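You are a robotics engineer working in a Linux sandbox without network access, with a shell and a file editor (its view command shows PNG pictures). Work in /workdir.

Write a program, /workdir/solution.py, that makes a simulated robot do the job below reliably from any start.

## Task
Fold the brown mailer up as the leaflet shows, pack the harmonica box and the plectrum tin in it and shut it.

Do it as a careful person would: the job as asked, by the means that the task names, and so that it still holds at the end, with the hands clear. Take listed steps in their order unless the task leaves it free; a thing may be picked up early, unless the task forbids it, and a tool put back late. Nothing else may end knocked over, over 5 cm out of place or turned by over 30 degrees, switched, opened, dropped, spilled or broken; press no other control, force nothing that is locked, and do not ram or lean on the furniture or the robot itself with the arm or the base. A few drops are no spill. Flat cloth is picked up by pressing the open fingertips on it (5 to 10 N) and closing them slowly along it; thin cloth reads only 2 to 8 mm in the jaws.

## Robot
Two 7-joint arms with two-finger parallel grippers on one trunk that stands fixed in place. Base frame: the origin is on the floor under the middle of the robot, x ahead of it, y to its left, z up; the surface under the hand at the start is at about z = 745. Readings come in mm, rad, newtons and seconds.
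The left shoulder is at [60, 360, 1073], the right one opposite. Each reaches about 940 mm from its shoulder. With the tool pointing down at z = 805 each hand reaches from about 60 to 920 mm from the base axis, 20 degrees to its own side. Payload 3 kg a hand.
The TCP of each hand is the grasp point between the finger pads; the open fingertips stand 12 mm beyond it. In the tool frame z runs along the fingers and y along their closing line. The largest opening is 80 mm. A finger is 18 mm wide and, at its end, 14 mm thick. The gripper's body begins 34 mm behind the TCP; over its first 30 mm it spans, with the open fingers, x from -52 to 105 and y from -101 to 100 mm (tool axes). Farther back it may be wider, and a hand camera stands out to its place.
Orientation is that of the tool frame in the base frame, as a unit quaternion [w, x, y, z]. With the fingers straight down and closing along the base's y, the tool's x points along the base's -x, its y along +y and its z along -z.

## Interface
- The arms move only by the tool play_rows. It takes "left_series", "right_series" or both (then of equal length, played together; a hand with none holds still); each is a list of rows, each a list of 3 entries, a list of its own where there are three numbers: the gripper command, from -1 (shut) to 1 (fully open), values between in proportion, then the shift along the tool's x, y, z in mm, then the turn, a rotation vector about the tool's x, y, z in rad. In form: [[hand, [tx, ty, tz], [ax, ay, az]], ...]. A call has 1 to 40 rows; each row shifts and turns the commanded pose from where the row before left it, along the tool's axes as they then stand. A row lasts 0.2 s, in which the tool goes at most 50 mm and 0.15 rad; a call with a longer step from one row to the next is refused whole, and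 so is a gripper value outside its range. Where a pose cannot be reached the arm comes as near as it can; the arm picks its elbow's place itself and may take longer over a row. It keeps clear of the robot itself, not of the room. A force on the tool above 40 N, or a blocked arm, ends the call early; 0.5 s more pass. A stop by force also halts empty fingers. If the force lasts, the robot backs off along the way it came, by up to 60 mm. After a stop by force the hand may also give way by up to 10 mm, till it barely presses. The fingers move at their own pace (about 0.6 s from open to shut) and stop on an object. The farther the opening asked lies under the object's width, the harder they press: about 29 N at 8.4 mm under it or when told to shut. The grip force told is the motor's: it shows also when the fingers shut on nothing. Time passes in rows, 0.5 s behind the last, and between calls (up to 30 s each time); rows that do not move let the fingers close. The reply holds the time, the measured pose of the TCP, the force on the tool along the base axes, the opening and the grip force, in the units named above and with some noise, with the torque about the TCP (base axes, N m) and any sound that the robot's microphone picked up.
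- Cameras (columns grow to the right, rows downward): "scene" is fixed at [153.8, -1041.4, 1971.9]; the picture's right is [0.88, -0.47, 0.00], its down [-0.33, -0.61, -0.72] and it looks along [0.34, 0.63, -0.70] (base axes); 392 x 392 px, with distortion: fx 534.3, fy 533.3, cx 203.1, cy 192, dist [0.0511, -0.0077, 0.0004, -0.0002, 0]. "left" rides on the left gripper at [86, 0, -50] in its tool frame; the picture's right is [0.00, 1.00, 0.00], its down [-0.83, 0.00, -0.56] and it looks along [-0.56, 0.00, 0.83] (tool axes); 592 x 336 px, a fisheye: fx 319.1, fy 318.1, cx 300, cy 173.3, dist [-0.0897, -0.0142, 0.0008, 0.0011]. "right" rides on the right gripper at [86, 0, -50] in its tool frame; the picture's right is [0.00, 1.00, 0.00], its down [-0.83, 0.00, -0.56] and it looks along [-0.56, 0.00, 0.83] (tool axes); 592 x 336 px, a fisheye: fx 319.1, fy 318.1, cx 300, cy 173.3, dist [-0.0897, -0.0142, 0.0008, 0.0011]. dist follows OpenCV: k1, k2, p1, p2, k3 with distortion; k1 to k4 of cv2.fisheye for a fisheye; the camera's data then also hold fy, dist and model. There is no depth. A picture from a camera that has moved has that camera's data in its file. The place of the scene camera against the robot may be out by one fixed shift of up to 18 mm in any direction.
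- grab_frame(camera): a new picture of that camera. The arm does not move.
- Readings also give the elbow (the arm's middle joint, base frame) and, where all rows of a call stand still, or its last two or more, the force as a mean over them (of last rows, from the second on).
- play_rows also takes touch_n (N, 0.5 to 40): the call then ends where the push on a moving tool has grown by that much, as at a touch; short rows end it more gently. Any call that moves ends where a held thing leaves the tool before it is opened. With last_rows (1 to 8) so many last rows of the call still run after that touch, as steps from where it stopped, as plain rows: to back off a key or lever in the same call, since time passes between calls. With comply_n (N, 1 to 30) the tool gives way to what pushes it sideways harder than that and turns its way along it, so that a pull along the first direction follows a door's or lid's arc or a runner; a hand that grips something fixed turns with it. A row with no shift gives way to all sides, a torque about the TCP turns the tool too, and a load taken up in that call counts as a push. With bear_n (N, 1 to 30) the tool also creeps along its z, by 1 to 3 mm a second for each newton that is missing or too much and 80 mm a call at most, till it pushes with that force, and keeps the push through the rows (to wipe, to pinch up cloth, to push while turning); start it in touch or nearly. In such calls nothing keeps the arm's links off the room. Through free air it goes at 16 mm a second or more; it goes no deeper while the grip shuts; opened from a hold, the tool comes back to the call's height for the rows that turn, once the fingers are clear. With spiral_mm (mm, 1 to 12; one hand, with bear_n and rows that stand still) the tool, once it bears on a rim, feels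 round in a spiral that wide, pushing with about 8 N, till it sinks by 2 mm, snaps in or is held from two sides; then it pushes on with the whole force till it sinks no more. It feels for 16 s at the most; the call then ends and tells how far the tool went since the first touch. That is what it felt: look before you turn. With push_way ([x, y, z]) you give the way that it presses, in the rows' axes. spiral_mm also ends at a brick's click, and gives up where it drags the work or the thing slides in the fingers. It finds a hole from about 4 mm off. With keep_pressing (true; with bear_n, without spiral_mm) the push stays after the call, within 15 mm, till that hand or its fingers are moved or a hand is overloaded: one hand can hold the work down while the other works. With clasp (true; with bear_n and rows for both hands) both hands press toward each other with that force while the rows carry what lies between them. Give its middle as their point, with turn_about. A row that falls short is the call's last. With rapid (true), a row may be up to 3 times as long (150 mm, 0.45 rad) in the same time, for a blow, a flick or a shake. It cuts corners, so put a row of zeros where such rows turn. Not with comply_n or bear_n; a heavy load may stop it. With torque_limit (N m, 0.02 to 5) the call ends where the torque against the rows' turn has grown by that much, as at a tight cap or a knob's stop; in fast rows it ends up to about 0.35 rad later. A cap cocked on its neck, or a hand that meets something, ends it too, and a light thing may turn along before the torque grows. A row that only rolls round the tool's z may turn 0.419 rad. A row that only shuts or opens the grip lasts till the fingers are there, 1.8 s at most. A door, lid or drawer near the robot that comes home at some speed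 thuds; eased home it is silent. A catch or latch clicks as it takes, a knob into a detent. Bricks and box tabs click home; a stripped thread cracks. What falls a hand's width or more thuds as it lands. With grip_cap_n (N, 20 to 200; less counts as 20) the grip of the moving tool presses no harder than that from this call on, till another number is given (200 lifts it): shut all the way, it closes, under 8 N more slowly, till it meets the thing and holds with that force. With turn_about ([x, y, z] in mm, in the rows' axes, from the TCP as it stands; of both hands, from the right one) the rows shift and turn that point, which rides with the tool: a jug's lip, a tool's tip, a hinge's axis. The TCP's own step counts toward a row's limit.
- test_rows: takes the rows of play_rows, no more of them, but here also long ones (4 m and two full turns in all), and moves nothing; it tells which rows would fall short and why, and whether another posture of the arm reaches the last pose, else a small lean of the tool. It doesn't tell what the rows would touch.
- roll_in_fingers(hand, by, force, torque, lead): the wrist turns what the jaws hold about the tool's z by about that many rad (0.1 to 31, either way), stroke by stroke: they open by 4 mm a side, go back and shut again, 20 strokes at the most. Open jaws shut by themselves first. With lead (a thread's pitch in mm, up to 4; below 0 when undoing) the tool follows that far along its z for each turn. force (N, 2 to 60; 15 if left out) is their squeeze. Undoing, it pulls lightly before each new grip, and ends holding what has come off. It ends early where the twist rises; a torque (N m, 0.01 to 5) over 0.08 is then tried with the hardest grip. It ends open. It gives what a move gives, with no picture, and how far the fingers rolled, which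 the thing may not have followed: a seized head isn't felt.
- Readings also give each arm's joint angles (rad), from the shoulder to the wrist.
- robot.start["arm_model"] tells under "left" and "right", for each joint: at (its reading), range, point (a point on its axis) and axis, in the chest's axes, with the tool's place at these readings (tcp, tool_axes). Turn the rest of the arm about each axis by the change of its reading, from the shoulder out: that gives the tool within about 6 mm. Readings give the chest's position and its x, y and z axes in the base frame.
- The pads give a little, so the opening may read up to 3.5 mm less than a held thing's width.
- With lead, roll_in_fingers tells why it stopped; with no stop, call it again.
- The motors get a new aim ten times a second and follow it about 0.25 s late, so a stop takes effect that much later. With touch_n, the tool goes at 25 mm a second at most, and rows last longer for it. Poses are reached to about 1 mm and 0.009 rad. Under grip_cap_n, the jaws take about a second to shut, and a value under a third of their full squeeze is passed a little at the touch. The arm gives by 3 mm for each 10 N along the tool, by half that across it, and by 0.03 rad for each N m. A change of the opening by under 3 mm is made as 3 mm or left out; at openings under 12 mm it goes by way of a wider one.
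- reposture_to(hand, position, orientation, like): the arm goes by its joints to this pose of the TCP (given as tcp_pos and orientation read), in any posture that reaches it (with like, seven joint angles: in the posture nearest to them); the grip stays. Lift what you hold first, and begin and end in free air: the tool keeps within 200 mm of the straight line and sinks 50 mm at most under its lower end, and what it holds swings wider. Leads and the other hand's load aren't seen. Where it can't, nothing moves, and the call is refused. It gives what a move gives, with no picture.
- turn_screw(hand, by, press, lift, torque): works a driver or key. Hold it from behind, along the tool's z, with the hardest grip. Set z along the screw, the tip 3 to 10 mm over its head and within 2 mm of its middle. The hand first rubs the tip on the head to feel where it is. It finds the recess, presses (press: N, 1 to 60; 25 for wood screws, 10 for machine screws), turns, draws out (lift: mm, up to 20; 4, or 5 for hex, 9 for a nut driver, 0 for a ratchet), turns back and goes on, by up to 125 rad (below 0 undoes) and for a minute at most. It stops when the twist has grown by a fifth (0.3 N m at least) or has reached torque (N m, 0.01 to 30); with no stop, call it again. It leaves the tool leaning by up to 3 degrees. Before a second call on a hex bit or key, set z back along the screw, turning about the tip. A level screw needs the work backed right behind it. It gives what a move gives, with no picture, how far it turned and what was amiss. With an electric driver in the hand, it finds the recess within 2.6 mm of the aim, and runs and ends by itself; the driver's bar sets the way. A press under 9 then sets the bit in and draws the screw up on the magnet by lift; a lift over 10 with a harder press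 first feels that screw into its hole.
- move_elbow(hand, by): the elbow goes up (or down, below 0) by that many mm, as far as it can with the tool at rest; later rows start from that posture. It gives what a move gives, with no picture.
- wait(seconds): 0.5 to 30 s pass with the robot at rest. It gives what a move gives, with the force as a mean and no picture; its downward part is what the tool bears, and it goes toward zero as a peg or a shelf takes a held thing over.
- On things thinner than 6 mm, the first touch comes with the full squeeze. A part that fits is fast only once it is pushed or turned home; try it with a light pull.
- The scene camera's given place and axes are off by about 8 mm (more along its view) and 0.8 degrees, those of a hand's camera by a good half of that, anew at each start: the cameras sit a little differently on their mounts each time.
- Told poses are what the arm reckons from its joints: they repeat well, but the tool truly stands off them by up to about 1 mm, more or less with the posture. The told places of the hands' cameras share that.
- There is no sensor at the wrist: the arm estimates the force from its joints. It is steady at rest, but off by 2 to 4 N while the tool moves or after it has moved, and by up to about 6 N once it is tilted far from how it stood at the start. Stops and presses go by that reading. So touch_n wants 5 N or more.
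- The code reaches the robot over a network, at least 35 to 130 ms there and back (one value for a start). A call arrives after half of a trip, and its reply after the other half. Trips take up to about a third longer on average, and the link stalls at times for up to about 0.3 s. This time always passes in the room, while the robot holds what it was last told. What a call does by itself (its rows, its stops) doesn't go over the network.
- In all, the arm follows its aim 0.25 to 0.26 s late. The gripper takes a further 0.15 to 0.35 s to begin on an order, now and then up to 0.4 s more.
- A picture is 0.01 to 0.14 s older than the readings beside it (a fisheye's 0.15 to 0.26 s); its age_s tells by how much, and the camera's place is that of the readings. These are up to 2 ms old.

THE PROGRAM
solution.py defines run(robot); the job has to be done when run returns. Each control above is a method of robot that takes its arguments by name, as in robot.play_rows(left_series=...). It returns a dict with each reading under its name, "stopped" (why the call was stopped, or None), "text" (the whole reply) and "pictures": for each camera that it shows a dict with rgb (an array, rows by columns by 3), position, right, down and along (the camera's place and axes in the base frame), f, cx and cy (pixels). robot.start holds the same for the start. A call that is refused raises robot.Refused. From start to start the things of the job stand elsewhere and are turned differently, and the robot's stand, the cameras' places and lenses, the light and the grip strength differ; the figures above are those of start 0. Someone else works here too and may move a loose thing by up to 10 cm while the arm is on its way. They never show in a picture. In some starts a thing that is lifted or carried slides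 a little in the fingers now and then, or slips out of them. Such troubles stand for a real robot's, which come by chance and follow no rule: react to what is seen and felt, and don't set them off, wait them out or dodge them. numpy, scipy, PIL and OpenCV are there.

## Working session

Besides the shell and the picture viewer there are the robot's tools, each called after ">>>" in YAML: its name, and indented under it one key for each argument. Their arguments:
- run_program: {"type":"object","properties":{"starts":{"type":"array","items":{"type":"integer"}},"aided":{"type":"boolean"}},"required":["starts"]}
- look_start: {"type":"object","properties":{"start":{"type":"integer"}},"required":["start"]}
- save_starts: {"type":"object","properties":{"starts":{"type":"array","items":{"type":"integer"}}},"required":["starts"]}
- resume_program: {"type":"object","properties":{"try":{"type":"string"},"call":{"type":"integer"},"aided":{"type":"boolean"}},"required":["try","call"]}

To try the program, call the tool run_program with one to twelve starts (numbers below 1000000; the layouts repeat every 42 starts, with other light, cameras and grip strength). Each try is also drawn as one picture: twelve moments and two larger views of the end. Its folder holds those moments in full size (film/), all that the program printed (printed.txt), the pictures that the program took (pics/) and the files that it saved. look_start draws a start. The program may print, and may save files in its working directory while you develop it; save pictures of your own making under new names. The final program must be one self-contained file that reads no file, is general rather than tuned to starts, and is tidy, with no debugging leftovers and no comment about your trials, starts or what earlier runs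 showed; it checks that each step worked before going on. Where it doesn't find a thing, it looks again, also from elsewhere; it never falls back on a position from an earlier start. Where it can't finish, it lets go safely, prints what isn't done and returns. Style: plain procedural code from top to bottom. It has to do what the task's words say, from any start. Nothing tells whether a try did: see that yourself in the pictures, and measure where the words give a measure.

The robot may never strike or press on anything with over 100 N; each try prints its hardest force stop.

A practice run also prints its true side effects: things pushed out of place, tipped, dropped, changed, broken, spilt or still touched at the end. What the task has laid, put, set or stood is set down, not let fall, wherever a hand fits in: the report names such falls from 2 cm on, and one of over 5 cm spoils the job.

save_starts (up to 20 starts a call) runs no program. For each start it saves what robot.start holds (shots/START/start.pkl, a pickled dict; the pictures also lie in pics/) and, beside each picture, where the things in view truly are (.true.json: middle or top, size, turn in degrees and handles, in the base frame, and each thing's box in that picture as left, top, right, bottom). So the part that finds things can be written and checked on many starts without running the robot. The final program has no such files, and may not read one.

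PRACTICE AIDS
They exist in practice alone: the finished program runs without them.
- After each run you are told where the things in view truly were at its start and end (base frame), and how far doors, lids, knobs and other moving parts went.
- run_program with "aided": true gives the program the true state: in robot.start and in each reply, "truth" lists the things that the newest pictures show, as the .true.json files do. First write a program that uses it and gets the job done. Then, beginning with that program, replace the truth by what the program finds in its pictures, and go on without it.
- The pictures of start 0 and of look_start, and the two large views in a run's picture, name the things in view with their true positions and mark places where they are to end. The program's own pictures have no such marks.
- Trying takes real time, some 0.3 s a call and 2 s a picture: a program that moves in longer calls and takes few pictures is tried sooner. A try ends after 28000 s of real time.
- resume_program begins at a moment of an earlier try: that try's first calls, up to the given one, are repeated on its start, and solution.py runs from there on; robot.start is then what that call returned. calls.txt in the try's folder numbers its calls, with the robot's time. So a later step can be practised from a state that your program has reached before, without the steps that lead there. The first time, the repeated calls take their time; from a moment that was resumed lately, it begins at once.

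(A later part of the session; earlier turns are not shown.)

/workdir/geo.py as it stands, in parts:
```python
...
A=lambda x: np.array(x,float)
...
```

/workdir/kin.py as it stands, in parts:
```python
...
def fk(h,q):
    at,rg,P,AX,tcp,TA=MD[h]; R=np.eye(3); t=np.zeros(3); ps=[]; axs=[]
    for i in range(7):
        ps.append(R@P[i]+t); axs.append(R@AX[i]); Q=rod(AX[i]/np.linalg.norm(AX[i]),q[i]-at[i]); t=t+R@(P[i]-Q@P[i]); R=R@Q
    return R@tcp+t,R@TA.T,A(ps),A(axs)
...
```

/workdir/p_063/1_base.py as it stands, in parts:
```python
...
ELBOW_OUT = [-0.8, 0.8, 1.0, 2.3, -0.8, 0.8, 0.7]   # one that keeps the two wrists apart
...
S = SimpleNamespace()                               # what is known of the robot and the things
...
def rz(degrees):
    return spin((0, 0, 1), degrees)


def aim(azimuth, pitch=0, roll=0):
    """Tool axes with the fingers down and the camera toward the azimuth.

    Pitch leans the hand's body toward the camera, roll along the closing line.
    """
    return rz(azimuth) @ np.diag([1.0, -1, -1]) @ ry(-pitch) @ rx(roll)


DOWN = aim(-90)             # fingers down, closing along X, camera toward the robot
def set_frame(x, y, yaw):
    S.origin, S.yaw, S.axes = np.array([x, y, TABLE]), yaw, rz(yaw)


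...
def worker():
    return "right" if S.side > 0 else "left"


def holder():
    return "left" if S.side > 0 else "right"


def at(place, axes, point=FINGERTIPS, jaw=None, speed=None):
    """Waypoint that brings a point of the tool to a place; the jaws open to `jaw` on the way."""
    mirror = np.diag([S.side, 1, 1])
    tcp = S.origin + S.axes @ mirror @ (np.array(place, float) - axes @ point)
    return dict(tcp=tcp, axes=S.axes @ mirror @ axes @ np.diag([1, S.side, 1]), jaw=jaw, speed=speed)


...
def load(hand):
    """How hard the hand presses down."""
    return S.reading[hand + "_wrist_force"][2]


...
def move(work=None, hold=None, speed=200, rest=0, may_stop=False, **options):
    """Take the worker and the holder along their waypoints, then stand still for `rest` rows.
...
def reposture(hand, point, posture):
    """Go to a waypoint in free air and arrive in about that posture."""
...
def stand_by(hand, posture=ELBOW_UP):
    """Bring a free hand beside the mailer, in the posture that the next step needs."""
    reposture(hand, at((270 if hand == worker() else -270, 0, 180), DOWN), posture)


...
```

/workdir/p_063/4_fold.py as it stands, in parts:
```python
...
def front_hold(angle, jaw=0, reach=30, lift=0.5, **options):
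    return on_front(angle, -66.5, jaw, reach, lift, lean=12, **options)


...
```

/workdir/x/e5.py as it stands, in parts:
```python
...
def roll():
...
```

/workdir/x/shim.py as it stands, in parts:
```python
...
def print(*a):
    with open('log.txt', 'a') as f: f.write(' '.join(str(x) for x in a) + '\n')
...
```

```bash
cd /workdir && cat rc; ./rc 063_start423 36 48; ./rc 063_start453 6 12; ./rc 063_start454 31 37; sed -n 1,16p runs/063_start423/log.txt | cut -c1-200
```

```text
#!/usr/bin/env python3
"""rc RUN_startS from to [ref call]: per-move record in the mailer frame of the reference call"""
import sys,pickle,glob,numpy as np
from scipy.spatial.transform import Rotation as Rot
np.set_printoptions(suppress=True,precision=1,linewidth=220)
d=glob.glob('/workdir/runs/*%s'%sys.argv[1])[-1]; rec=pickle.load(open(d+'/rec.pkl','rb')); a,b=map(int,sys.argv[2:4]); J='j' in sys.argv
SH={'front wall':'F','back wall':'B','lid':'L','tuck flap':'T'}
for s in ('left','right'):
    for n,c in (('front ear','fe'),('back ear','be'),('lid wing','w'),('outer wall','o'),('wall top','t'),('inner wall','i')): SH[s+' '+n]=s[0]+c
m=[e for e in rec if e['call']<=a][-1]['T']['brown mailer']; Q=Rot.from_euler('z',m['yaw'],degrees=True).as_matrix(); O=np.array([*m['centre'][:2],745]); old={}
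print('frame',O,m['yaw'])
for e in rec:
    ang={SH[k]:v['now'] for k,v in e['T'].items() if k in SH}
    if a<=e['call']<=b:
        r=e['r']; s='%d %.0fs'%(e['call'],r['time_s'])
        for h in ('left','right'):
            R=Rot.from_quat(np.roll(r[h+'_orientation'],-1)).as_matrix(); tip=Q.T@(np.array(r[h+'_tcp_pos'])+12*R[:,2]-O); F=Q.T@r[h+'_wrist_force']
            s+=' %s(%d,%d,%d)w%.0f'%(h[0],*np.round(tip),r[h+'_grip_width'])+(' F%d,%d,%d'%tuple(np.round(F)) if np.linalg.norm(F)>6 else '')
            if J: s+=str(np.array(r[h+'_joint angles']))
        m=e['T']['brown mailer']; c=Q.T@(np.array(m['centre'])-O)
        s+=' M%d,%d,%d y%d t%d '%(*np.round(c),m['yaw'],m['tilt'])+' '.join('%s=%.0f'%(k,v) for k,v in ang.items() if abs(v-old.get(k,0))>2)
        print(s)
    if e['call']>=a: old.update({k:v for k,v in ang.items() if abs(v-old.get(k,0))>2})
frame [449.  72. 745.] -65.0
36 68s l(-186,53,300)w80 r(157,-107,300)w80 M0,0,1 y-65 t0 
39 73s l(-159,-76,7)w0 r(154,76,7)w0 M0,0,1 y-65 t0 
40 76s l(-159,-76,0)w0 F-2,1,6 r(154,76,0)w0 M0,0,1 y-65 t0 
46 87s l(-158,-11,109)w0 r(175,-6,0)w0 M8,-9,2 y-89 t0 
47 89s l(-158,-11,108)w0 r(176,-6,109)w0 M8,-9,2 y-89 t0 
frame [499.  -9. 745.] -116.0
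7 13s l(-156,76,6)w0 r(158,-77,6)w0 M0,0,1 y-116 t0 
8 16s l(-157,76,0)w0 r(158,-76,-2)w0 M0,0,1 y-116 t0 
11 23s l(-194,25,3)w0 r(152,30,3)w0 M-20,28,2 y-90 t0 
12 24s l(-195,26,70)w0 r(154,29,69)w0 M-20,28,2 y-90 t0 
frame [495.  -1. 745.] -120.0
32 65s l(-157,76,7)w0 r(157,-76,7)w0 M0,0,2 y-120 t0 
33 68s l(-157,77,0)w0 r(157,-76,0)w0 M0,0,2 y-120 t0 
36 75s l(-173,-15,3)w0 r(172,15,4)w0 M0,0,2 y-90 t0 
37 76s l(-175,-14,69)w0 r(173,15,70)w0 M0,0,2 y-90 t0 
#### step 0 survey from call 0
      blank [450.  71. -65.] 1.1,0.1,0.5
      edge 280 place [460, 100, -90] -0.8,-0.3,0.3
6 6s survey M-72,-51,0 y25 t0
#### step 1 fold_end_walls from call 6
      item plec -1.8,0.9,-0.3 true [693.0, -99.0, 754.0] 0
12 22s   pick plec |r w50.7 M-72,-51,0 y25 t0
13 26s   carry |r w50.7 M-72,-51,0 y25 t0
   !! call 14 ['stopped in row 4 (right hand): the force on the tool changed by as much as was asked; the commanded pose now l']
16 31s park plec M-72,-51,0 y25 t0
      blank [448.  73. -65.] -1.2,-0.1,0.2
      item harm -1.7,-0.1,0.3 true [575.0, 368.0, 756.0] 0
28 52s   pick- harm |l w33.3 M1,1,0 y25 t0
29 54s   carry- |l w33.3 M1,1,0 y25 t0
32 59s park- harm M1,1,0 y25 t0
      blank [448.  73. -65.] -1.3,-0.2,0.2
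```

```bash
cd /workdir && grep -n "passed its" -r runs/063_start423/calls.txt runs/063_start454/calls.txt | cut -c1-400; sed -n 45,62p runs/063_start423/calls.txt | cut -c1-260; for d in runs/05[89]_* runs/06*; do grep -H "passed its limit" $d/log.txt | cut -c6-110; done; ./rc 063_start423 39 40 j;  ./rc 063_start454 33 36 j; ./rc 063_start453 8 11 j
```

```text
45 85.2 s play_rows
46 87.2 s play_rows
47 89.2 s play_rows
48 91.2 s reposture_to
49 93.3 s reposture_to
50 95.5 s play_rows
51 95.7 s grab_frame
52 95.8 s grab_frame
53 99.5 s play_rows
54 102.0 s play_rows
55 105.4 s play_rows
56 106.4 s play_rows
57 108.6 s reposture_to
58 110.5 s reposture_to
59 112.5 s play_rows
60 112.6 s grab_frame
61 112.8 s grab_frame
62 118.3 s play_rows
058_start423/log.txt:   !! call 85 ['stopped in row 5 (left hand): the force on the tool passed its limit
058_start425/log.txt:   !! call 9 ['stopped in row 14 (right hand): the force on the tool passed its limi
058_start428/log.txt:   !! call 41 ['stopped in row 3 (left hand): the force on the tool passed its limit
058_start428/log.txt:   !! call 43 ['stopped in row 8 (left hand): the force on the tool passed its limit
059_start434/log.txt:   !! call 69 ['stopped in row 6 (left hand): the force on the tool passed its limit
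059_start436/log.txt:   !! call 9 ['stopped in row 16 (right hand): the force on the tool passed its limi
059_start437/log.txt:   !! call 25 ['stopped in row 7 (right hand): the force on the tool passed its limi
059_start437/log.txt:   !! call 27 ['stopped in row 5 (right hand): the force on the tool passed its limi
059_start459/log.txt:   !! call 56 ['stopped in row 3 (left hand): the force on the tool passed its limit
062_start423/log.txt:   !! call 163 ['stopped in row 7 (right hand): the force on the tool passed its lim
062_start423/log.txt:   !! call 164 ['stopped in row 7 (right hand): the force on the tool passed its lim
062_start423/log.txt:164 382s FAILED a move was cut short: stopped in row 7 (right hand): the force on th
062_start433/log.txt:   !! call 70 ['stopped in row 7 (left hand): the force on the tool passed its limit
062_start433/log.txt:   !! call 198 ['stopped (left hand): the force on the tool passed its limit at 40 N
062_start439/log.txt:   !! call 41 ['stopped in row 8 (right hand): the force on the tool passed its limi
062_start439/log.txt:   !! call 42 ['stopped in row 10 (right hand): the force on the tool passed its lim
062_start439/log.txt:Trouble while laying out: a move was cut short: stopped in row 8 (right hand): the f
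062_start439/log.txt:   !! call 52 ['stopped in row 7 (right hand): the force on the tool passed its limi
062_start439/log.txt:   !! call 53 ['stopped in row 10 (right hand): the force on the tool passed its lim
062_start439/log.txt:Trouble while laying out: a move was cut short: stopped in row 7 (right hand): the f
062_start439/log.txt:   !! call 63 ['stopped in row 7 (right hand): the force on the tool passed its limi
062_start439/log.txt:   !! call 64 ['stopped in row 10 (right hand): the force on the tool passed its lim
062_start439/log.txt:Trouble while laying out: a move was cut short: stopped in row 7 (right hand): the f
062_start439/log.txt:   !! call 74 ['stopped in row 7 (right hand): the force on the tool passed its limi
062_start439/log.txt:   !! call 75 ['stopped in row 9 (right hand): the force on the tool passed its limi
062_start439/log.txt:Trouble while laying out: a move was cut short: stopped in row 7 (right hand): the f
062_start439/log.txt:   !! call 85 ['stopped in row 7 (right hand): the force on the tool passed its limi
062_start439/log.txt:   !! call 86 ['stopped in row 9 (right hand): the force on the tool passed its limi
062_start439/log.txt:Trouble while laying out: a move was cut short: stopped in row 7 (right hand): the f
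062_start439/log.txt:   !! call 96 ['stopped in row 7 (right hand): the force on the tool passed its limi
062_start439/log.txt:   !! call 98 ['stopped in row 4 (right hand): the force on the tool passed its limi
062_start439/log.txt:   !! call 100 ['stopped in row 6 (right hand): the force on the tool passed its lim
062_start439/log.txt:Trouble while laying out: a move was cut short: stopped in row 6 (right hand): the f
062_start440/log.txt:   !! call 9 ['stopped in row 11 (left hand): the force on the tool passed its limit
062_start440/log.txt:   !! call 10 ['stopped in row 10 (left hand): the force on the tool passed its limi
062_start440/log.txt:Trouble while laying out: a move was cut short: stopped in row 11 (left hand): the f
062_start442/log.txt:   !! call 80 ['stopped in row 8 (right hand): the force on the tool passed its limi
062_start461/log.txt:   !! call 36 ['stopped in row 8 (left hand): the force on the tool passed its limit
062_start461/log.txt:   !! call 41 ['stopped in row 8 (left hand): the force on the tool passed its limit
062_start461/log.txt:   !! call 261 ['stopped in row 10 (left hand): the force on the tool passed its lim
062_start461/log.txt:   !! call 263 ['stopped in row 9 (left hand): the force on the tool passed its limi
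062_start461/log.txt:Trouble with the lid: a move was cut short: stopped in row 10 (left hand): the force
063_start423/log.txt:   !! call 41 ['stopped in row 7 (left hand): the force on the tool passed its limit
063_start423/log.txt:   !! call 43 ['stopped in row 5 (left hand): the force on the tool passed its limit
063_start423/log.txt:   !! call 45 ['stopped in row 5 (left hand): the force on the tool passed its limit
063_start423/log.txt:Trouble while laying out: a move was cut short: stopped in row 5 (left hand): the fo
063_start453/log.txt:   !! call 9 ['stopped in row 7 (right hand): the force on the tool passed its limit
063_start454/log.txt:   !! call 34 ['stopped in row 9 (right hand): the force on the tool passed its limi
frame [449.  72. 745.] -65.0
39 73s l(-159,-76,7)w0[ 0.6  0.3 -0.   2.9 -0.  -0.1  1. ] r(154,76,7)w0[ 0.7  0.7 -0.1  1.9  0.1  0.5  0. ] M0,0,1 y-65 t0 
40 76s l(-159,-76,0)w0 F-2,1,6[ 0.6  0.3 -0.   2.9 -0.  -0.1  1. ] r(154,76,0)w0[ 0.7  0.7 -0.1  1.9  0.1  0.5  0. ] M0,0,1 y-65 t0 
frame [495.  -1. 745.] -120.0
33 68s l(-157,77,0)w0[ 0.6  0.8 -0.2  1.8  0.3  0.6 -0.3] r(157,-76,0)w0[ 0.9  0.4 -0.1  2.7  0.3  0.1  1. ] M0,0,2 y-120 t0 
36 75s l(-173,-15,3)w0[ 0.7  0.6 -0.3  2.2  0.4  0.4  0.1] r(172,15,4)w0[ 0.6  0.4 -0.   2.6  0.1  0.1  0.4] M0,0,2 y-90 t0 
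frame [499.  -9. 745.] -116.0
8 16s l(-157,76,0)w0[ 0.5  0.7 -0.   1.9  0.   0.5 -0.1] r(158,-76,-2)w0[ 0.6  0.4  0.   2.7 -0.2  0.1  1.3] M0,0,1 y-116 t0 
11 23s l(-194,25,3)w0[ 0.5  0.6 -0.1  2.1  0.1  0.5  0.3] r(152,30,3)w0[ 0.2  0.4  0.2  2.5 -0.4  0.2  0.7] M-20,28,2 y-90 t0 
```

```bash
cd /workdir && sed -n 44,90p runs/063_start423/log.txt | cut -c1-200; ./rc 063_start423 144 160 j | cut -c1-230
```

```text
137 322s straighten_walls |l w3.1 > F=92 B=91
      seen ok 0.04 -0.5,-1.5,-0.2 B 91/91
144 337s raise_side_wall |l w3.1 > rfe=89 ro=86 rt=8 ri=6
149 346s roll_inner_wall |l e1,1,3 w3.1 > ro=89 rt=74 ri=94
   151 flat         z 25.7 Fz -1 w 34.3 gf 0 o 88 t 81 i 71 tab 52.0,10.4 B 90
   !! call 152 ['right hand : row 3 (row 3:  meet the other arm; short by 1.0 mm and 0.052 rad)']
   !! call 153 ['right hand : row 1 (row 1:  meet the other arm; short by 1.0 mm and 0.122 rad)']
   156 (17, 7, 0)   z 26.8 Fz 20 w 10.5 gf 16 o 90 t 65 i 115 tab 81.9,3.5 B 90
   !! call 157 ['heard: click, click']
   157 (12.5, 7, 9) z 21.5 Fz 18 w 9.9 gf 14 o 90 t 81 i 100 tab 82.0,1.8 B 90
   158 (12.5, 7, 0) z 21.1 Fz 15 w 10.5 gf 16 o 90 t 81 i 100 tab 81.9,1.9 B 90
   161 flat         z 28.8 Fz -1 w 22.1 gf 0 o 90 t 81 i 98 tab 80.8,1.8 B 90
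163 378s latch_inner_wall |l F-4,-1,6 w3.1 |r e9,1,-14 > rt=81 ri=98 M-2,3,1 y1 t1
      seen ok 0.08 -0.7,-1.2,-0.8 ri 90/98
168 388s   leave_card-
169 391s let_go_of_front-
      seen ok 0.06 -0.1,-0.3,0.2 rt 90/81; ri 90/98
175 404s hold_upright_front- |r w3.1
180 413s raise_side_wall- |r w2.7 > lfe=89 lo=86 lt=6 li=6
185 422s roll_inner_wall- |l w21.1 |r F-6,2,-1 w3.1 > lo=89 lt=94 li=69
   187 flat         z 26.0 Fz 0 w 34.3 gf 1 o 89 t 95 i 55 tab 49.8,9.5 B 90
   !! call 191 ['heard: click, click']
   191 (17, 7, 0)   z 23.2 Fz 14 w 9.5 gf 12 o 90 t 81 i 99 tab 81.9,1.9 B 90
   192 (12.5, 7, 9) z 21.1 Fz 20 w 11.2 gf 16 o 90 t 83 i 98 tab 82.0,1.6 B 90
   193 (12.5, 7, 0) z 20.8 Fz 22 w 9.5 gf 12 o 90 t 83 i 97 tab 82.0,1.6 B 90
   196 flat         z 26.1 Fz -1 w 22.4 gf 0 o 90 t 89 i 90 tab 80.7,1.0 B 90
198 453s latch_inner_wall- |r w3.1 > lt=89 li=90
      seen ok 0.07 -0.2,-0.3,0.3 rt 90/81; ri 90/98
#### step 4 fold_lid_flaps from call 200
207 474s fold_wing- |r w2.7 > lw=94
      seen ok 0.09 0.1,-0.6,-0.0 rt 90/81; ri 90/98
212 483s   leave_card
213 487s let_go_of_front
      seen ok 0.08 -0.6,-0.5,0.2 rt 91/81; ri 90/98
219 499s hold_upright_front |l w3.1
226 519s fold_wing |l w3.1 > rw=129
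      seen ok 0.08 -0.6,-1.4,0.3 rt 91/81; ri 90/98
231 528s   leave_card- > rw=94
232 532s let_go_of_front-
      seen ok 0.06 -0.5,-0.8,-0.1 L -1/-0; rt 91/81; ri 90/98
240 547s   hold_top |l F-2,-4,15 e0,2,6
247 566s   leave_card |l F-2,-1,14 e0,2,6 > L=-54 T=53
248 567s fold_tuck |l F-2,-1,13 e0,2,6
      seen ok 0.05 -0.2,-1.8,0.3 L -51/-54; rt 91/81; ri 90/98
#### step 5 pack_tin from call 250
      seen ok 0.04 0.0,0.3,0.3 rt 91/81; ri 90/98
259 590s hold_top |l F-3,-1,20 e0,2,7
frame [464. 102. 745.] -90.0
144 337s l(-65,-56,23)w3[ 0.8  0.3 -0.2  2.6  1.1  0.3 -2. ] r(101,-5,100)w1[-0.8  1.4  1.3  2.4 -1.8  0.7  1.6] M0,0,3 y-90 t1 lbe=88 ri=6 B=92 rt=8 ro=86 lfe=79 rfe=89 rbe=89 F=92
145 339s l(-65,-56,23)w3[ 0.8  0.3 -0.2  2.6  1.1  0.3 -2. ] r(122,-3,86)w46[-0.9  1.4  1.3  2.4 -1.8  0.7  1.5] M0,0,3 y-90 t1 
146 342s l(-66,-56,23)w3[ 0.8  0.3 -0.2  2.6  1.1  0.3 -2. ] r(69,1,32)w41[-0.5  1.3  1.3  2.1 -1.5  1.1  1.6] M0,0,2 y-90 t1 ri=64 rt=75 ro=89
147 343s l(-66,-56,23)w3[ 0.8  0.3 -0.2  2.6  1.1  0.3 -2. ] r(75,1,30)w33[-0.4  1.3  1.3  2.1 -1.5  1.2  1.6] M0,0,2 y-90 t1 ri=72 rt=77
148 344s l(-65,-56,23)w3[ 0.8  0.3 -0.2  2.6  1.1  0.3 -2. ] r(79,1,28)w26[-0.4  1.3  1.3  2.1 -1.5  1.2  1.6] M0,1,3 y-90 t1 ri=83
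149 346s l(-64,-55,23)w3[ 0.8  0.3 -0.2  2.6  1.1  0.3 -2. ] r(82,1,27)w18[-0.5  1.3  1.3  2.1 -1.5  1.2  1.6] M1,0,3 y-90 t1 ri=94 rt=74
150 349s l(-67,-55,22)w3[ 0.8  0.3 -0.2  2.6  1.1  0.3 -2. ] r(76,2,20)w34 F8,-2,17[-0.4  1.3  1.2  2.  -1.5  1.2  1.6] M-2,1,2 y-90 t0 ri=63 rt=93 rbe=91
151 350s l(-66,-56,23)w3[ 0.8  0.3 -0.2  2.6  1.1  0.3 -2. ] r(75,1,26)w34[-0.4  1.3  1.3  2.1 -1.5  1.2  1.6] M-1,0,3 y-90 t1 ri=71 rt=81
153 353s l(-65,-56,23)w3[ 0.8  0.3 -0.2  2.6  1.1  0.3 -2. ] r(85,2,27)w32[-0.4  1.3  1.3  2.  -1.4  1.3  1.6] M0,0,3 y-90 t1 ri=85
154 356s l(-66,-56,23)w3[ 0.8  0.3 -0.2  2.6  1.1  0.3 -2. ] r(86,2,27)w11[-0.4  1.3  1.3  2.  -1.4  1.3  1.6] M-1,0,2 y-90 t1 ri=110 rt=70
155 358s l(-67,-56,23)w3 F-6,0,3[ 0.8  0.3 -0.2  2.6  1.1  0.3 -2. ] r(82,2,27)w10 F7,-2,6[-0.5  1.3  1.3  2.1 -1.5  1.1  1.6] M-2,1,2 y-90 t1 ri=116 rt=64
156 360s l(-68,-56,22)w3 F-8,1,1[ 0.8  0.3 -0.2  2.6  1.1  0.3 -2. ] r(81,2,27)w10 F12,-5,20[-0.5  1.3  1.3  2.1 -1.5  1.1  1.6] M-3,1,2 y-90 t0 
157 364s l(-69,-56,22)w3 F-7,0,2[ 0.8  0.3 -0.2  2.6  1.1  0.3 -2. ] r(82,2,22)w10 F10,-3,18[-0.4  1.3  1.2  2.  -1.5  1.2  1.6] M-3,1,2 y-90 t0 ri=100 rt=81
158 369s l(-68,-56,22)w3 F-8,-1,2[ 0.8  0.3 -0.2  2.6  1.1  0.3 -2. ] r(81,3,21)w10 F6,0,15[-0.5  1.3  1.2  2.1 -1.6  1.1  1.6] M-3,1,2 y-89 t0 
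159 370s l(-67,-56,23)w3 F-7,-2,6[ 0.8  0.3 -0.2  2.6  1.1  0.3 -2. ] r(80,2,24)w15[-0.5  1.3  1.3  2.1 -1.6  1.1  1.6] M-2,1,3 y-89 t1 
160 373s l(-67,-56,22)w3[ 0.8  0.3 -0.2  2.6  1.1  0.3 -2. ] r(78,2,21)w22 F8,-3,14[-0.5  1.3  1.2  2.1 -1.6  1.1  1.6] M-2,1,2 y-89 t0 
```

```bash
cd /workdir && python3 - <<'EOF'
import pickle,numpy as np,glob
from scipy.spatial.transform import Rotation as Rot
np.set_printoptions(suppress=True,precision=1)
src=''.join(open(f).read() for f in sorted(glob.glob('/workdir/p/[0-9]_*.py'))); exec(src)
for run,a,b in (('063_start423',149,166),('062_start423',148,164)):
    rec=pickle.load(open('runs/%s/rec.pkl'%run,'rb'))
    for e in rec:
        if a<=e['call']<=b:
            r=e['r']; R=Rot.from_quat(np.roll(r['right_orientation'],-1)).as_matrix(); Q=rz(-90)
            d=Rot.from_matrix(DOWN.T@Q.T@R).as_rotvec()
            print(e['call'],np.degrees(d),np.array(r['right_tcp_pos']),[k+':'+str(v)[:150] for k,v in r.items() if 'reach' in k])
EOF
grep -h '!!' runs/062_start423/log.txt | cut -c1-200
```

```text
149 [-0.2 -0.9  0. ] [464.7  19.7 783.7] []
150 [-0.3 -1.   0.2] [466.2  26.2 777.2] []
151 [-0.1 -1.1  0.3] [465.1  26.8 782.7] []
153 [ 8.  -0.9  0.3] [465.5  19.  783.7] ['right hand out of reach, approached as far as the arm can:row 1 (row 1: the arm would meet the other arm; short by 1.0 mm and 0.122 rad)']
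154 [ 7.7 -1.   0.1] [465.5  17.9 784.1] []
155 [-5.7 -1.   0. ] [465.9  18.8 784.1] []
156 [-5.7 -1.3 -0.1] [465.6  19.5 783.7] []
157 [ 1.9 -0.9  0.1] [466.2  20.5 778.5] []
158 [-5.8 -1.1 -0.2] [466.3  20.2 778. ] []
159 [-6.8 -0.9  0.2] [465.8  20.2 781.3] []
160 [-7.1 -1.   0. ] [465.5  22.5 777.7] []
161 [-6.5 -1.1  0.1] [466.3  21.8 785.7] []
162 [-6.5 -1.1  0.1] [466.6  20.6 783.1] []
163 [-6.5 -0.1  0.1] [ 462.4 -127.7  892.9] []
164 [ -6.   -3.4 -59.9] [ 432.9 -109.6  995.7] []
166 [ -6.   -3.4 -59.9] [ 433.1 -109.6  995.6] []
148 [-6.4 -0.9  0.1] [466.4  31.7 782.2] []
149 [-6.3 -1.  -0.1] [466.6  32.3 781.8] []
150 [ 1.4 -1.1  0. ] [467.3  33.1 778.1] []
151 [-6.5 -1.  -0.1] [467.7  33.  777.6] []
152 [-7.  -0.9  0. ] [466.7  32.7 781.1] []
153 [-7.7 -0.9 -0.2] [467.   34.  777.5] []
154 [-7.  -0.9  0. ] [467.   33.2 784.5] []
155 [-7.  -0.9  0. ] [467.2  32.1 782.3] []
156 [-6.9 -0.2 -0.1] [ 463.4 -117.7  890.6] []
157 [ -6.2  -4.  -60. ] [434.2 -99.5 993.4] []
   !! call 14 ['stopped in row 4 (right hand): the force on the tool changed by as much as was asked; the commanded pose now l']
   !! call 30 ['stopped in row 4 (left hand): the force on the tool changed by as much as was asked; the commanded pose now li']
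   !! call 145 ['right hand : row 3 (row 3:  meet the other arm; short by 1.0 mm and 0.052 rad)']
   !! call 146 ['right hand : row 1 (row 1:  meet the other arm; short by 1.0 mm and 0.07 rad)']
   !! call 150 ['heard: click, click']
   !! call 160 ['right hand : row 11 (row 11:  meet the other arm; short by 6.0 mm and 0.052 rad)']
   !! call 161 ['right hand : row 1 (row 1:  meet the other arm; short by 17.0 mm and 0.14 rad)']
   !! call 163 ['stopped in row 7 (right hand): the force on the tool passed its limit at 51 N ']
   !! call 164 ['stopped in row 7 (right hand): the force on the tool passed its limit at 45 N ']
```

```bash
cd /workdir && cat gd.py | head -30; sed -n 1,40p kin.py; for s in 423 447 452 450 461 449 444; do c=$(grep -m1 "roll_inner_wall" runs/063_start$s/log.txt | cut -d' ' -f1); ./rc 063_start$s $c $c j | tr '\n' ' ' | cut -c1-170; echo; done; ./rc 063_start423 126 140 j | cut -c1-130
```

```text
import pickle,sys,glob
from kin import *
def segd(a,b,c,d):
    t=np.linspace(0,1,25)[:,None]; return np.linalg.norm((a+t*(b-a))[:,None]-(c+t*(d-c))[None],axis=-1).min()
def links(h,q):
    p,R,ps,ax=fk(h,A(q)); z=R[:,2]
    return {'up':(ps[1],ps[3]),'fore':(ps[3],ps[5]),'w':(ps[5],ps[6]),'fl':(ps[6],p-z*100),'hand':(p-z*100,p-z*34),'bar':(p-z*65-R[:,1]*75,p-z*65+R[:,1]*75),'cam':(p-z*55+R[:,0]*86,)*2},ps
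for run,idx in eval(sys.argv[1]):
    rec=pickle.load(open(glob.glob('/workdir/runs/%s*'%run)[0]+'/rec.pkl','rb'))
    for i in idx:
        r=rec[i]['r']; L,pl=links('left',r['left_joint angles']); R,pr=links('right',r['right_joint angles'])
        d=sorted((round(segd(*L[a],*R[b])),a,b) for a in L for b in R)
        print(run,i,rec[i]['say'],' '.join('%s/%s=%d'%(a,b,x) for x,a,b in d[:14]))
        print('    ',np.round(r['left_joint angles'],1),np.round(r['right_joint angles'],1),np.round(pl[[3,5,6]]).tolist(),np.round(pr[[3,5,6]]).tolist())
import numpy as np,pickle
from geo import *
S=pickle.load(open('/workdir/shots/30/start.pkl','rb')); M=S['arm_model']; CH=A(S['chest position'])
def model(h):
    m=M[h]; return A(m['at']),A(m['range']),A(m['point'])+CH,A(m['axis']),A(m['tcp'])+CH,A(m['tool_axes'])
def rod(a,t):
    K=A([[0,-a[2],a[1]],[a[2],0,-a[0]],[-a[1],a[0],0]]); return np.eye(3)+np.sin(t)*K+(1-np.cos(t))*K@K
MD={h:model(h) for h in ('left','right')}
def fk(h,q):
    at,rg,P,AX,tcp,TA=MD[h]; R=np.eye(3); t=np.zeros(3); ps=[]; axs=[]
    for i in range(7):
        ps.append(R@P[i]+t); axs.append(R@AX[i]); Q=rod(AX[i]/np.linalg.norm(AX[i]),q[i]-at[i]); t=t+R@(P[i]-Q@P[i]); R=R@Q
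    return R@tcp+t,R@TA.T,A(ps),A(axs)
def ik(h,p,R,q=None,it=60):
    at,rg=MD[h][:2]; q=at.copy() if q is None else q.copy(); mid=rg.mean(1); hw=(rg[:,1]-rg[:,0])/2
    for k in range(it):
        pc,Rc,ps,axs=fk(h,q); e=np.r_[(p-pc)/300,Rot.from_matrix(R@Rc.T).as_rotvec()]
        J=np.r_[np.cross(axs,pc-ps).T/300,axs.T]; Ji=J.T@np.linalg.inv(J@J.T+1e-3*np.eye(6)); x=(q-mid)/hw
        d=Ji@e+(np.eye(7)-Ji@J)@(-.1*x**7)*(k<it-8); d*=min(1,.3/np.abs(d).max()); q=np.clip(q+d,rg[:,0]+.02,rg[:,1]-.02)
    return q,np.linalg.norm(e[:3])*300+np.linalg.norm(e[3:])*100
def reach(h,hand,c=(490,0),q=None):
    p,R,g=hand; Q=rz(-90); q,e=ik(h,A([*c,745])+Q@p,Q@R,q); rg=MD[h][1]; m=np.minimum(q-rg[:,0],rg[:,1]-q)
    return q,'err%.0f j%d:%.2f q=%s'%(e,m.argmin()+1,m.min(),np.round(q,1))
if __name__=='__main__':
    for h in MD: print(MD[h][1].tolist(), np.round(MD[h][2]).tolist()); print(fk(h,MD[h][0])[:2])
def swing(h,p,R,q):
    """walk the self-motion both ways; returns list of q"""
    out=[]; rg=MD[h][1]
    for sg in (-1,1):
        qq=q.copy(); prev=None; L=[]
        for k in range(200):
            pc,Rc,ps,axs=fk(h,qq); J=np.r_[np.cross(axs,pc-ps).T/300,axs.T]; n=np.linalg.svd(J)[2][-1]
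            n=n*(np.sign(n@prev) if prev is not None else sg); prev=n; e=np.r_[(p-pc)/300,Rot.from_matrix(R@Rc.T).as_rotvec()]
            qq=qq+.04*n+np.linalg.pinv(J)@e
            if (qq<rg[:,0]).any() or (qq>rg[:,1]).any(): break
            L.append(qq.copy())
        out=L[::-1] if sg<0 else out+L
    return out
frame [464. 101. 745.] -90.0 149 346s l(-65,-55,23)w3[ 0.8  0.3 -0.2  2.6  1.1  0.3 -2. ] r(81,1,27)w18[-0.5  1.3  1.3  2.1 -1.5  1.2  1.6] M0,0,3 y-90 t1 lbe=89 ri=94 B=

frame [485.  93. 745.] -89.0 118 280s l(-66,-56,23)w3 F2,-3,5[ 0.5  0.3  0.1  2.6  0.8  0.2 -1.8] r(81,2,27)w19[ 0.3  0.6  0.4  2.1 -0.5  0.5  1.1] M0,0,3 y-89 t1 lfe=79 

frame [485.  92. 745.] -89.0 133 312s l(-65,-55,23)w3 F2,1,6[ 0.5  0.3  0.1  2.6  0.8  0.2 -1.8] r(82,0,27)w18[ 0.3  0.6  0.4  2.1 -0.5  0.5  1.1] M0,0,3 y-89 t1 rfe=90 r

frame [463.  71. 745.] -89.0 134 326s l(-65,-55,23)w3 F2,1,7[-1.1  1.3  1.2  2.5 -1.6  1.  -0.2] r(80,2,28)w20[-0.6  1.3  1.3  2.1 -1.5  1.2  1.5] M0,0,3 y-89 t1 ri=79 rt

frame [463. -29. 745.] -88.0 118 291s l(-67,-56,23)w3 F1,1,6[-0.7  1.3  1.2  2.4 -1.6  0.9  0. ] r(81,0,27)w19[-0.8  1.3  1.3  2.3 -1.6  1.2  1.4] M0,0,3 y-88 t1 ri=84 lb

frame [528. -28. 745.] -88.0 118 284s l(-66,-56,23)w3 F4,0,8[-0.5  0.9  1.   2.2 -1.1  0.5 -0.2] r(80,3,27)w18[-0.1  0.6  0.5  2.2 -0.7  0.5  0.9] M0,0,3 y-88 t1 ri=95 rt

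frame [526.   2. 745.] -89.0 134 305s l(-64,-55,24)w3 F2,1,8[-0.5  0.9  1.   2.3 -1.1  0.5 -0.3] r(83,1,27)w19[-0.   0.6  0.5  2.2 -0.6  0.5  1. ] M0,0,3 y-89 t1 ri=94 rt

frame [464. 102. 745.] -90.0
126 292s l(-221,-23,130)w80[-1.4 -0.5  1.4  2.7  1.1  0.9 -0.9] r(195,-2,5)w69 F-2,-4,16[ 0.3  0.5  0.3  2.4  0.8  0.1 -1.7] M0,0,
127 294s l(-191,-32,250)w80[-0.9 -0.8  1.   2.6  0.7  1.1 -1.4] r(195,-2,5)w69 F-2,-5,15[ 0.3  0.5  0.3  2.4  0.8  0.1 -1.7] M0,0,
130 302s l(-65,-61,28)w37[ 0.8  0.3 -0.1  2.6  1.7  0.1 -2.6] r(195,-2,5)w69 F-2,-5,16[ 0.3  0.5  0.3  2.4  0.8  0.1 -1.7] M0,0,2 
131 304s l(-65,-59,21)w10[ 0.8  0.3 -0.1  2.6  1.8  0.1 -2.6] r(195,-2,5)w69 F-2,-4,15[ 0.3  0.5  0.3  2.4  0.8  0.1 -1.7] M0,1,2 
132 306s l(-65,-59,21)w3[ 0.8  0.3 -0.1  2.6  1.7  0.1 -2.6] r(195,-2,5)w69 F-2,-4,16[ 0.3  0.5  0.3  2.4  0.8  0.1 -1.7] M0,0,2 y
133 310s l(-66,-59,21)w3[ 0.8  0.3 -0.1  2.6  1.7  0.1 -2.6] r(279,-2,149)w69[ 0.5 -0.  -0.1  2.6 -0.   0.6  0.4] M0,0,2 y-90 t0 
135 316s l(-66,-59,21)w3[ 0.8  0.3 -0.1  2.6  1.7  0.1 -2.6] r(35,58,240)w80[ 0.2  0.2  0.4  2.2  1.6  0.8 -0.7] M0,-1,2 y-90 t0 B
136 319s l(-65,-56,23)w3[ 0.8  0.3 -0.2  2.6  1.1  0.3 -2. ] r(35,58,240)w80[ 0.2  0.2  0.4  2.2  1.6  0.8 -0.7] M0,0,2 y-90 t1 L=
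137 322s l(-65,-56,23)w3[ 0.8  0.3 -0.2  2.6  1.1  0.3 -2. ] r(260,-2,180)w80[ 0.3 -0.1  0.1  2.5  0.   0.7  0.5] M1,0,2 y-90 t1 
138 325s l(-65,-56,23)w3[ 0.8  0.3 -0.2  2.6  1.1  0.3 -2. ] r(189,-32,249)w80[ 0.5 -0.2  0.2  2.4  0.   0.9 -0.4] M1,0,2 y-90 t1 
```

```bash
cd /workdir && cat > /tmp/wd.py <<'EOF'
import pickle,sys,glob,re
sys.path.insert(0,'/workdir')
from kin import *
np.set_printoptions(suppress=True,precision=1,linewidth=200)
def segd(a,b,c,d):
    t=np.linspace(0,1,25)[:,None]; return np.linalg.norm((a+t*(b-a))[:,None]-(c+t*(d-c))[None],axis=-1).min()
for d in sorted(sum([glob.glob('/workdir/runs/%s*'%a) for a in sys.argv[1:]],[])):
    rec=pickle.load(open(d+'/rec.pkl','rb')); log=open(d+'/log.txt').read()
    a=re.findall(r'^(\d+) \d+s raise_side_wall',log,re.M); b=re.findall(r'^(\d+) \d+s latch_inner_wall',log,re.M); s=d[-12:]
    for a,b in zip(a,b):
        best=[]
        for e in rec:
            if int(a)<=e['call']<=int(b):
                r=e['r']; pl=fk('left',A(r['left_joint angles']))[2]; pr=fk('right',A(r['right_joint angles']))[2]
                best.append((round(np.linalg.norm(pl[5]-pr[5])),e['call']-int(a),round(segd(pl[3],pl[5],pr[3],pr[5])),r['left_joint angles'][0],r['right_joint angles'][0],pl[5],pr[5],e['T']['brown mailer']['centre']))
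        m=min(best,key=lambda x:x[0]); Q=rz(-90).T; O=A([*m[7][:2],745])
        s+=' | at %s w%d(+%d) f%d q1 %.1f %.1f'%(m[7][:2],*m[:5])+' %s %s'%((Q@(m[5]-O)).astype(int)[:2],(Q@(m[6]-O)).astype(int)[:2])
    print(s)
EOF
python3 /tmp/wd.py 062 063
```

```text
062_start423 | at [464.0, 116.0] w236(+9) f236 q1 0.7 0.0 [ -71 -123] [138 -17]
062_start432 | at [479.0, 52.0] w315(+8) f315 q1 -1.0 -0.4 [-194  -60] [112  -6] | at [479.0, 56.0] w309(+8) f309 q1 -0.7 -0.7 [-111  -12] [191 -53]
062_start433 | at [483.0, 1.0] w315(+8) f315 q1 -0.8 -0.6 [-196  -51] [113  -8] | at [484.0, 2.0] w309(+8) f309 q1 -0.5 -0.8 [-113   -8] [188 -61]
062_start439 | at [525.0, 2.0] w299(+8) f299 q1 -0.6 0.2 [-192  -70] [103 -44] | at [526.0, 4.0] w293(+8) f293 q1 0.2 -0.5 [-101  -42] [186 -80]
062_start440 | at [489.0, 52.0] w315(+8) f315 q1 -1.0 -0.4 [-192  -61] [114  -5] | at [489.0, 53.0] w309(+8) f309 q1 -0.7 -0.7 [-112  -12] [191 -57]
062_start441 | at [468.0, -106.0] w268(+8) f268 q1 -0.5 1.1 [-193  -43] [ 71 -75] | at [467.0, -104.0] w229(+8) f229 q1 -0.2 0.4 [-110   -3] [  76 -133]
062_start442
062_start443 | at [485.0, 3.0] w313(+8) f313 q1 -0.8 -0.6 [-195  -54] [112  -7] | at [484.0, 5.0] w309(+8) f309 q1 -0.5 -0.8 [-112   -9] [190 -58]
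062_start444 | at [525.0, 2.0] w302(+8) f302 q1 -0.5 0.2 [-189  -73] [108 -41] | at [524.0, 3.0] w297(+8) f297 q1 0.2 -0.5 [-102  -42] [191 -76]
062_start445 | at [482.0, 51.0] w316(+8) f316 q1 -1.0 -0.4 [-194  -59] [114  -7] | at [481.0, 53.0] w307(+8) f307 q1 -0.7 -0.7 [-112  -10] [188 -54]
062_start446 | at [467.0, 42.0] w318(+8) f318 q1 -1.0 -0.4 [-196  -56] [114  -3] | at [467.0, 44.0] w311(+8) f311 q1 -0.7 -0.7 [-112   -9] [192 -50]
062_start461 | at [460.0, -27.0] w316(+11) f316 q1 -0.8 -0.7 [-196  -45] [114  -7] | at [459.0, -26.0] w312(+8) f312 q1 -0.5 -0.9 [-114   -2] [189 -59]
063_start423 | at [464.0, 102.0] w248(+9) f248 q1 0.8 -0.4 [ -74 -123] [141  -1] | at [463.0, 104.0] w259(+8) f259 q1 1.2 -0.5 [-63 -80] [192 -46]
063_start442 | at [579.0, -27.0] w295(+8) f295 q1 -0.5 0.0 [-189  -76] [102 -45]
063_start444 | at [526.0, 3.0] w301(+8) f301 q1 -0.5 0.2 [-189  -74] [107 -40] | at [525.0, 5.0] w296(+8) f296 q1 0.2 -0.5 [-100  -43] [191 -76]
063_start445 | at [481.0, 52.0] w317(+8) f317 q1 -1.0 -0.4 [-194  -60] [115  -6] | at [478.0, 53.0] w309(+8) f309 q1 -0.7 -0.7 [-112  -10] [191 -53]
063_start447 | at [485.0, 94.0] w229(+8) f229 q1 0.5 0.1 [ -86 -131] [113 -20] | at [485.0, 95.0] w261(+8) f261 q1 1.1 -0.3 [-65 -79] [193 -60]
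063_start449 | at [529.0, -27.0] w298(+8) f298 q1 -0.5 0.1 [-190  -72] [103 -40] | at [529.0, -25.0] w296(+8) f296 q1 0.3 -0.6 [-101  -44] [190 -80]
063_start450 | at [463.0, 71.0] w315(+8) f315 q1 -1.1 -0.4 [-194  -60] [112  -1] | at [462.0, 74.0] w309(+8) f309 q1 -0.8 -0.6 [-111  -10] [192 -46]
063_start451 | at [528.0, 3.0] w301(+8) f301 q1 -0.6 0.2 [-192  -74] [105 -42] | at [528.0, 4.0] w293(+8) f293 q1 0.2 -0.5 [-100  -42] [187 -78]
063_start452 | at [485.0, 93.0] w228(+8) f228 q1 0.5 0.1 [ -86 -130] [113 -22] | at [483.0, 95.0] w262(+8) f262 q1 1.1 -0.3 [-66 -79] [193 -59]
063_start453 | at [483.0, 0.0] w315(+8) f315 q1 -0.8 -0.6 [-195  -52] [114 -10] | at [481.0, 2.0] w311(+8) f311 q1 -0.5 -0.8 [-112   -9] [191 -61]
063_start454 | at [487.0, 2.0] w314(+8) f314 q1 -0.8 -0.6 [-194  -55] [112  -9] | at [486.0, 4.0] w311(+8) f311 q1 -0.5 -0.8 [-112  -10] [192 -60]
063_start461 | at [461.0, -28.0] w315(+8) f315 q1 -0.7 -0.7 [-196  -47] [112  -4] | at [460.0, -26.0] w313(+8) f313 q1 -0.5 -0.9 [-112   -3] [194 -56]
```

```bash
cd /workdir && cat mk; cat > x/e.py <<'EOF'
def survey():
    for (x, y), side, like in [(p, s, l) for p, s in (((460, 100), 1), ((485, 95), 1), ((530, 100), 1), ((460, -100), -1), ((460, 100), -1), ((460, 0), 1)) for l in (ELBOW_OUT,)]:
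        set_frame(x, y, -90); S.origin[2] += 15; S.side = side
        stand_by(holder()); stand_by(worker())
        h = holder(); J = lambda: np.array(S.reading[h + '_joint angles'])
        point = at((-160, -30, 170), aim(-135, 10))
        t0 = S.reading['time_s']
        reposture(h, point, like); a = J(); t1 = S.reading['time_s']
        move(hold=[front_hold(72, 70, 50, 70, facing=82), front_hold(82, 10)], rest=1); b = J()
        move(hold=front_hold(92, facing=94.5), rest=1)
        print(x, y, side, a, b, J(), '%.1f s' % (t1 - t0))
        move(hold=[front_hold(72, 70, 50, 70, facing=82), point])
    raise RuntimeError('end')
EOF
./mk extra=x/e.py
```

```text
#!/usr/bin/env python3
"""mk [final] [truth] [last=N] [resume=RUN:STEP] [verbose=f,g] [extra=file]: build solution.py"""
import sys,glob,pickle,base64,zlib,ast
o=dict((a.split('=')+[1])[:2] for a in sys.argv[1:])
src=''.join(open(f).read() for f in sorted(glob.glob('/workdir/p/[0-9]_*.py')))
if 'final' not in o:
    res=None
    if 'resume' in o:
        r,s=o['resume'].split(':'); d=glob.glob('/workdir/runs/*%s*'%r)[-1]; st=pickle.load(open(d+'/states.pkl','rb'))[int(s)]
        print('resume',d.split('/')[-1],'call',st['calls']); res=base64.b64encode(zlib.compress(pickle.dumps(st)))
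    src+='\nUSE_TRUTH=%r; LAST=%d; VERBOSE=%r; RESUME=%r\n'%('truth' in o,int(o.get('last',99)),str(o.get('verbose','')).split(',') if 'verbose' in o else [],res)
    if 'extra' in o: src+=open(o['extra']).read()
    src+=open('/workdir/x/shim.py').read()
ast.parse(src); open('/workdir/solution.py','w').write(src)
```

>>> run_program:
  starts: [423]
  aided: true

```text
start 423: the program ran to its end; ended at 90 s after 36 calls; force stops 0; side effects: none; picture: runs/064_start423/film.png
truly, at the start (base frame, mm): brown mailer middle [449.0, 72.0, 746.0], turned -65.0 degrees; harmonica box middle [575.0, 368.0, 756.0], turned -69.0 degrees; brown mailer inside top [453.0, 74.0, 748.0], turned -65.0 degrees; plectrum tin middle [693.0, -99.0, 754.0], turned -31.0 degrees; brown mailer left lid wing middle [564.0, 238.0, 746.0], turned to 0.0 degrees (shut 90.0, open 0.0); brown mailer left back ear middle [481.0, 209.0, 746.0], turned to 0.0 degrees (shut 90.0, open 0.0); brown mailer left inner wall middle [368.0, 243.0, 746.0], turned to 0.0 degrees (shut 90.0, open 0.0); brown mailer left wall top middle [383.0, 212.0, 746.0], turned to 0.0 degrees (shut 90.0, open 0.0); brown mailer left outer wall middle [398.0, 181.0, 746.0], turned to -0.0 degrees (shut 90.0, open 0.0); brown mailer lid middle [607.0, 147.0, 746.0], turned to -0.0 degrees (shut 90.0, open 0.0); brown mailer right inner wall middle [530.0, -99.0, 746.0], turned to 0.0 degrees (shut 90.0, open 0.0); brown mailer back wall middle [529.0, 110.0, 746.0], turned to -0.0 degrees (shut 90.0, open 0.0); brown mailer tuck flap middle [682.0, 182.0, 746.0], turned to -0.0 degrees (shut 90.0, open 0.0); brown mailer right wall top middle [515.0, -68.0, 746.0], turned to 0.0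 degrees (shut 90.0, open 0.0); brown mailer right outer wall middle [500.0, -36.0, 746.0], turned to -0.0 degrees (shut 90.0, open 0.0); brown mailer left front ear middle [324.0, 135.0, 746.0], turned to -0.0 degrees (shut 90.0, open 0.0)
truly, at the end (base frame, mm): brown mailer middle [449.0, 72.0, 746.0], turned -65.0 degrees; harmonica box middle [575.0, 368.0, 756.0], turned -69.0 degrees; brown mailer inside top [453.0, 74.0, 748.0], turned -65.0 degrees; plectrum tin middle [693.0, -99.0, 754.0], turned -31.0 degrees; brown mailer left outer wall middle [398.0, 181.0, 746.0], turned to -0.0 degrees (shut 90.0, open 0.0); reel table middle [465.0, -320.0, 752.0], turned -90.0 degrees; brown mailer left wall top middle [383.0, 212.0, 746.0], turned to 0.0 degrees (shut 90.0, open 0.0); brown mailer left back ear middle [481.0, 209.0, 746.0], turned to 0.0 degrees (shut 90.0, open 0.0); reel nut middle [390.0, -305.0, 752.0], turned -90.0 degrees; brown mailer left inner wall middle [368.0, 243.0, 746.0], turned to 0.0 degrees (shut 90.0, open 0.0); brown mailer left front ear middle [324.0, 135.0, 746.0], turned to -0.0 degrees (shut 90.0, open 0.0); brown mailer back wall middle [529.0, 110.0, 746.0], turned to -0.0 degrees (shut 90.0, open 0.0); guide roller middle [475.0, -400.0, 754.0], turned -90.0 degrees; brown mailer front wall middle [370.0, 35.0, 746.0], turned to 0.0 degrees (shut 90.0, open 0.0); roller cap middle [410.0, -400.0, 751.0], turned -90.0 degrees; playback head middle [340.0, -385.0, 765.0], turned -90.0 degrees
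truly, parts that move: brown mailer left lid wing turns from 90 (shut) to 0 (open) degrees: 0 at the start, 0 to 0 on the way, 0 at the end; brown mailer left back ear turns from 90 (shut) to 0 (open) degrees: 0 at the start, 0 to 0 on the way, 0 at the end; brown mailer left inner wall turns from 90 (shut) to 0 (open) degrees: 0 at the start, 0 to 0 on the way, 0 at the end; brown mailer left wall top turns from 90 (shut) to 0 (open) degrees: 0 at the start, 0 to 0 on the way, 0 at the end; brown mailer left outer wall turns from 90 (shut) to 0 (open) degrees: -0 at the start, -0 to -0 on the way, -0 at the end; brown mailer lid turns from 90 (shut) to 0 (open) degrees: -0 at the start, -0 to -0 on the way, -0 at the end; brown mailer right inner wall turns from 90 (shut) to 0 (open) degrees: 0 at the start, 0 to 0 on the way, 0 at the end; brown mailer back wall turns from 90 (shut) to 0 (open) degrees: -0 at the start, -0 to -0 on the way, -0 at the end
```

```bash
cd /workdir && cat runs/064*/log.txt | cut -c1-220
```

```text
#### step 0 survey from call 0
460 100 1 [-1.7  1.1  1.8  2.8 -1.2  1.   0.2] [-1.2  1.1  1.2  2.7 -1.8  0.8 -0. ] [-1.1  1.1  1.2  2.6 -1.5  0.8 -0.3] 4.4 s
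485 95 1 [-1.7  0.9  1.8  2.7 -1.1  0.9  0.2] [-1.1  1.   1.2  2.6 -1.7  0.7 -0.1] [-1.1  1.1  1.2  2.5 -1.4  0.8 -0.3] 4.0 s
530 100 1 [-1.5  0.9  1.7  2.6 -1.1  0.9  0.2] [-1.   1.   1.2  2.5 -1.7  0.7 -0.2] [-1.   1.1  1.2  2.4 -1.3  0.8 -0.4] 3.6 s
460 -100 -1 [-1.7  1.   1.8  2.8 -1.2  1.   0.2] [-1.2  1.1  1.2  2.7 -1.8  0.8 -0. ] [-1.1  1.1  1.2  2.6 -1.5  0.8 -0.3] 3.8 s
460 100 -1 [-1.   0.5  1.7  2.5 -0.8  0.6  0.5] [-0.2  0.7  0.9  2.3 -1.4  0.4  0.3] [-0.3  0.9  1.   2.3 -1.1  0.6 -0.1] 3.5 s
460 0 1 [-1.4  0.7  1.8  2.7 -1.   0.8  0.4] [-0.6  0.8  1.1  2.5 -1.7  0.5  0.2] [-0.7  0.9  1.1  2.5 -1.3  0.6 -0.1] 3.7 s
36 90s FAILED end
survey:1581 < run:1706
```

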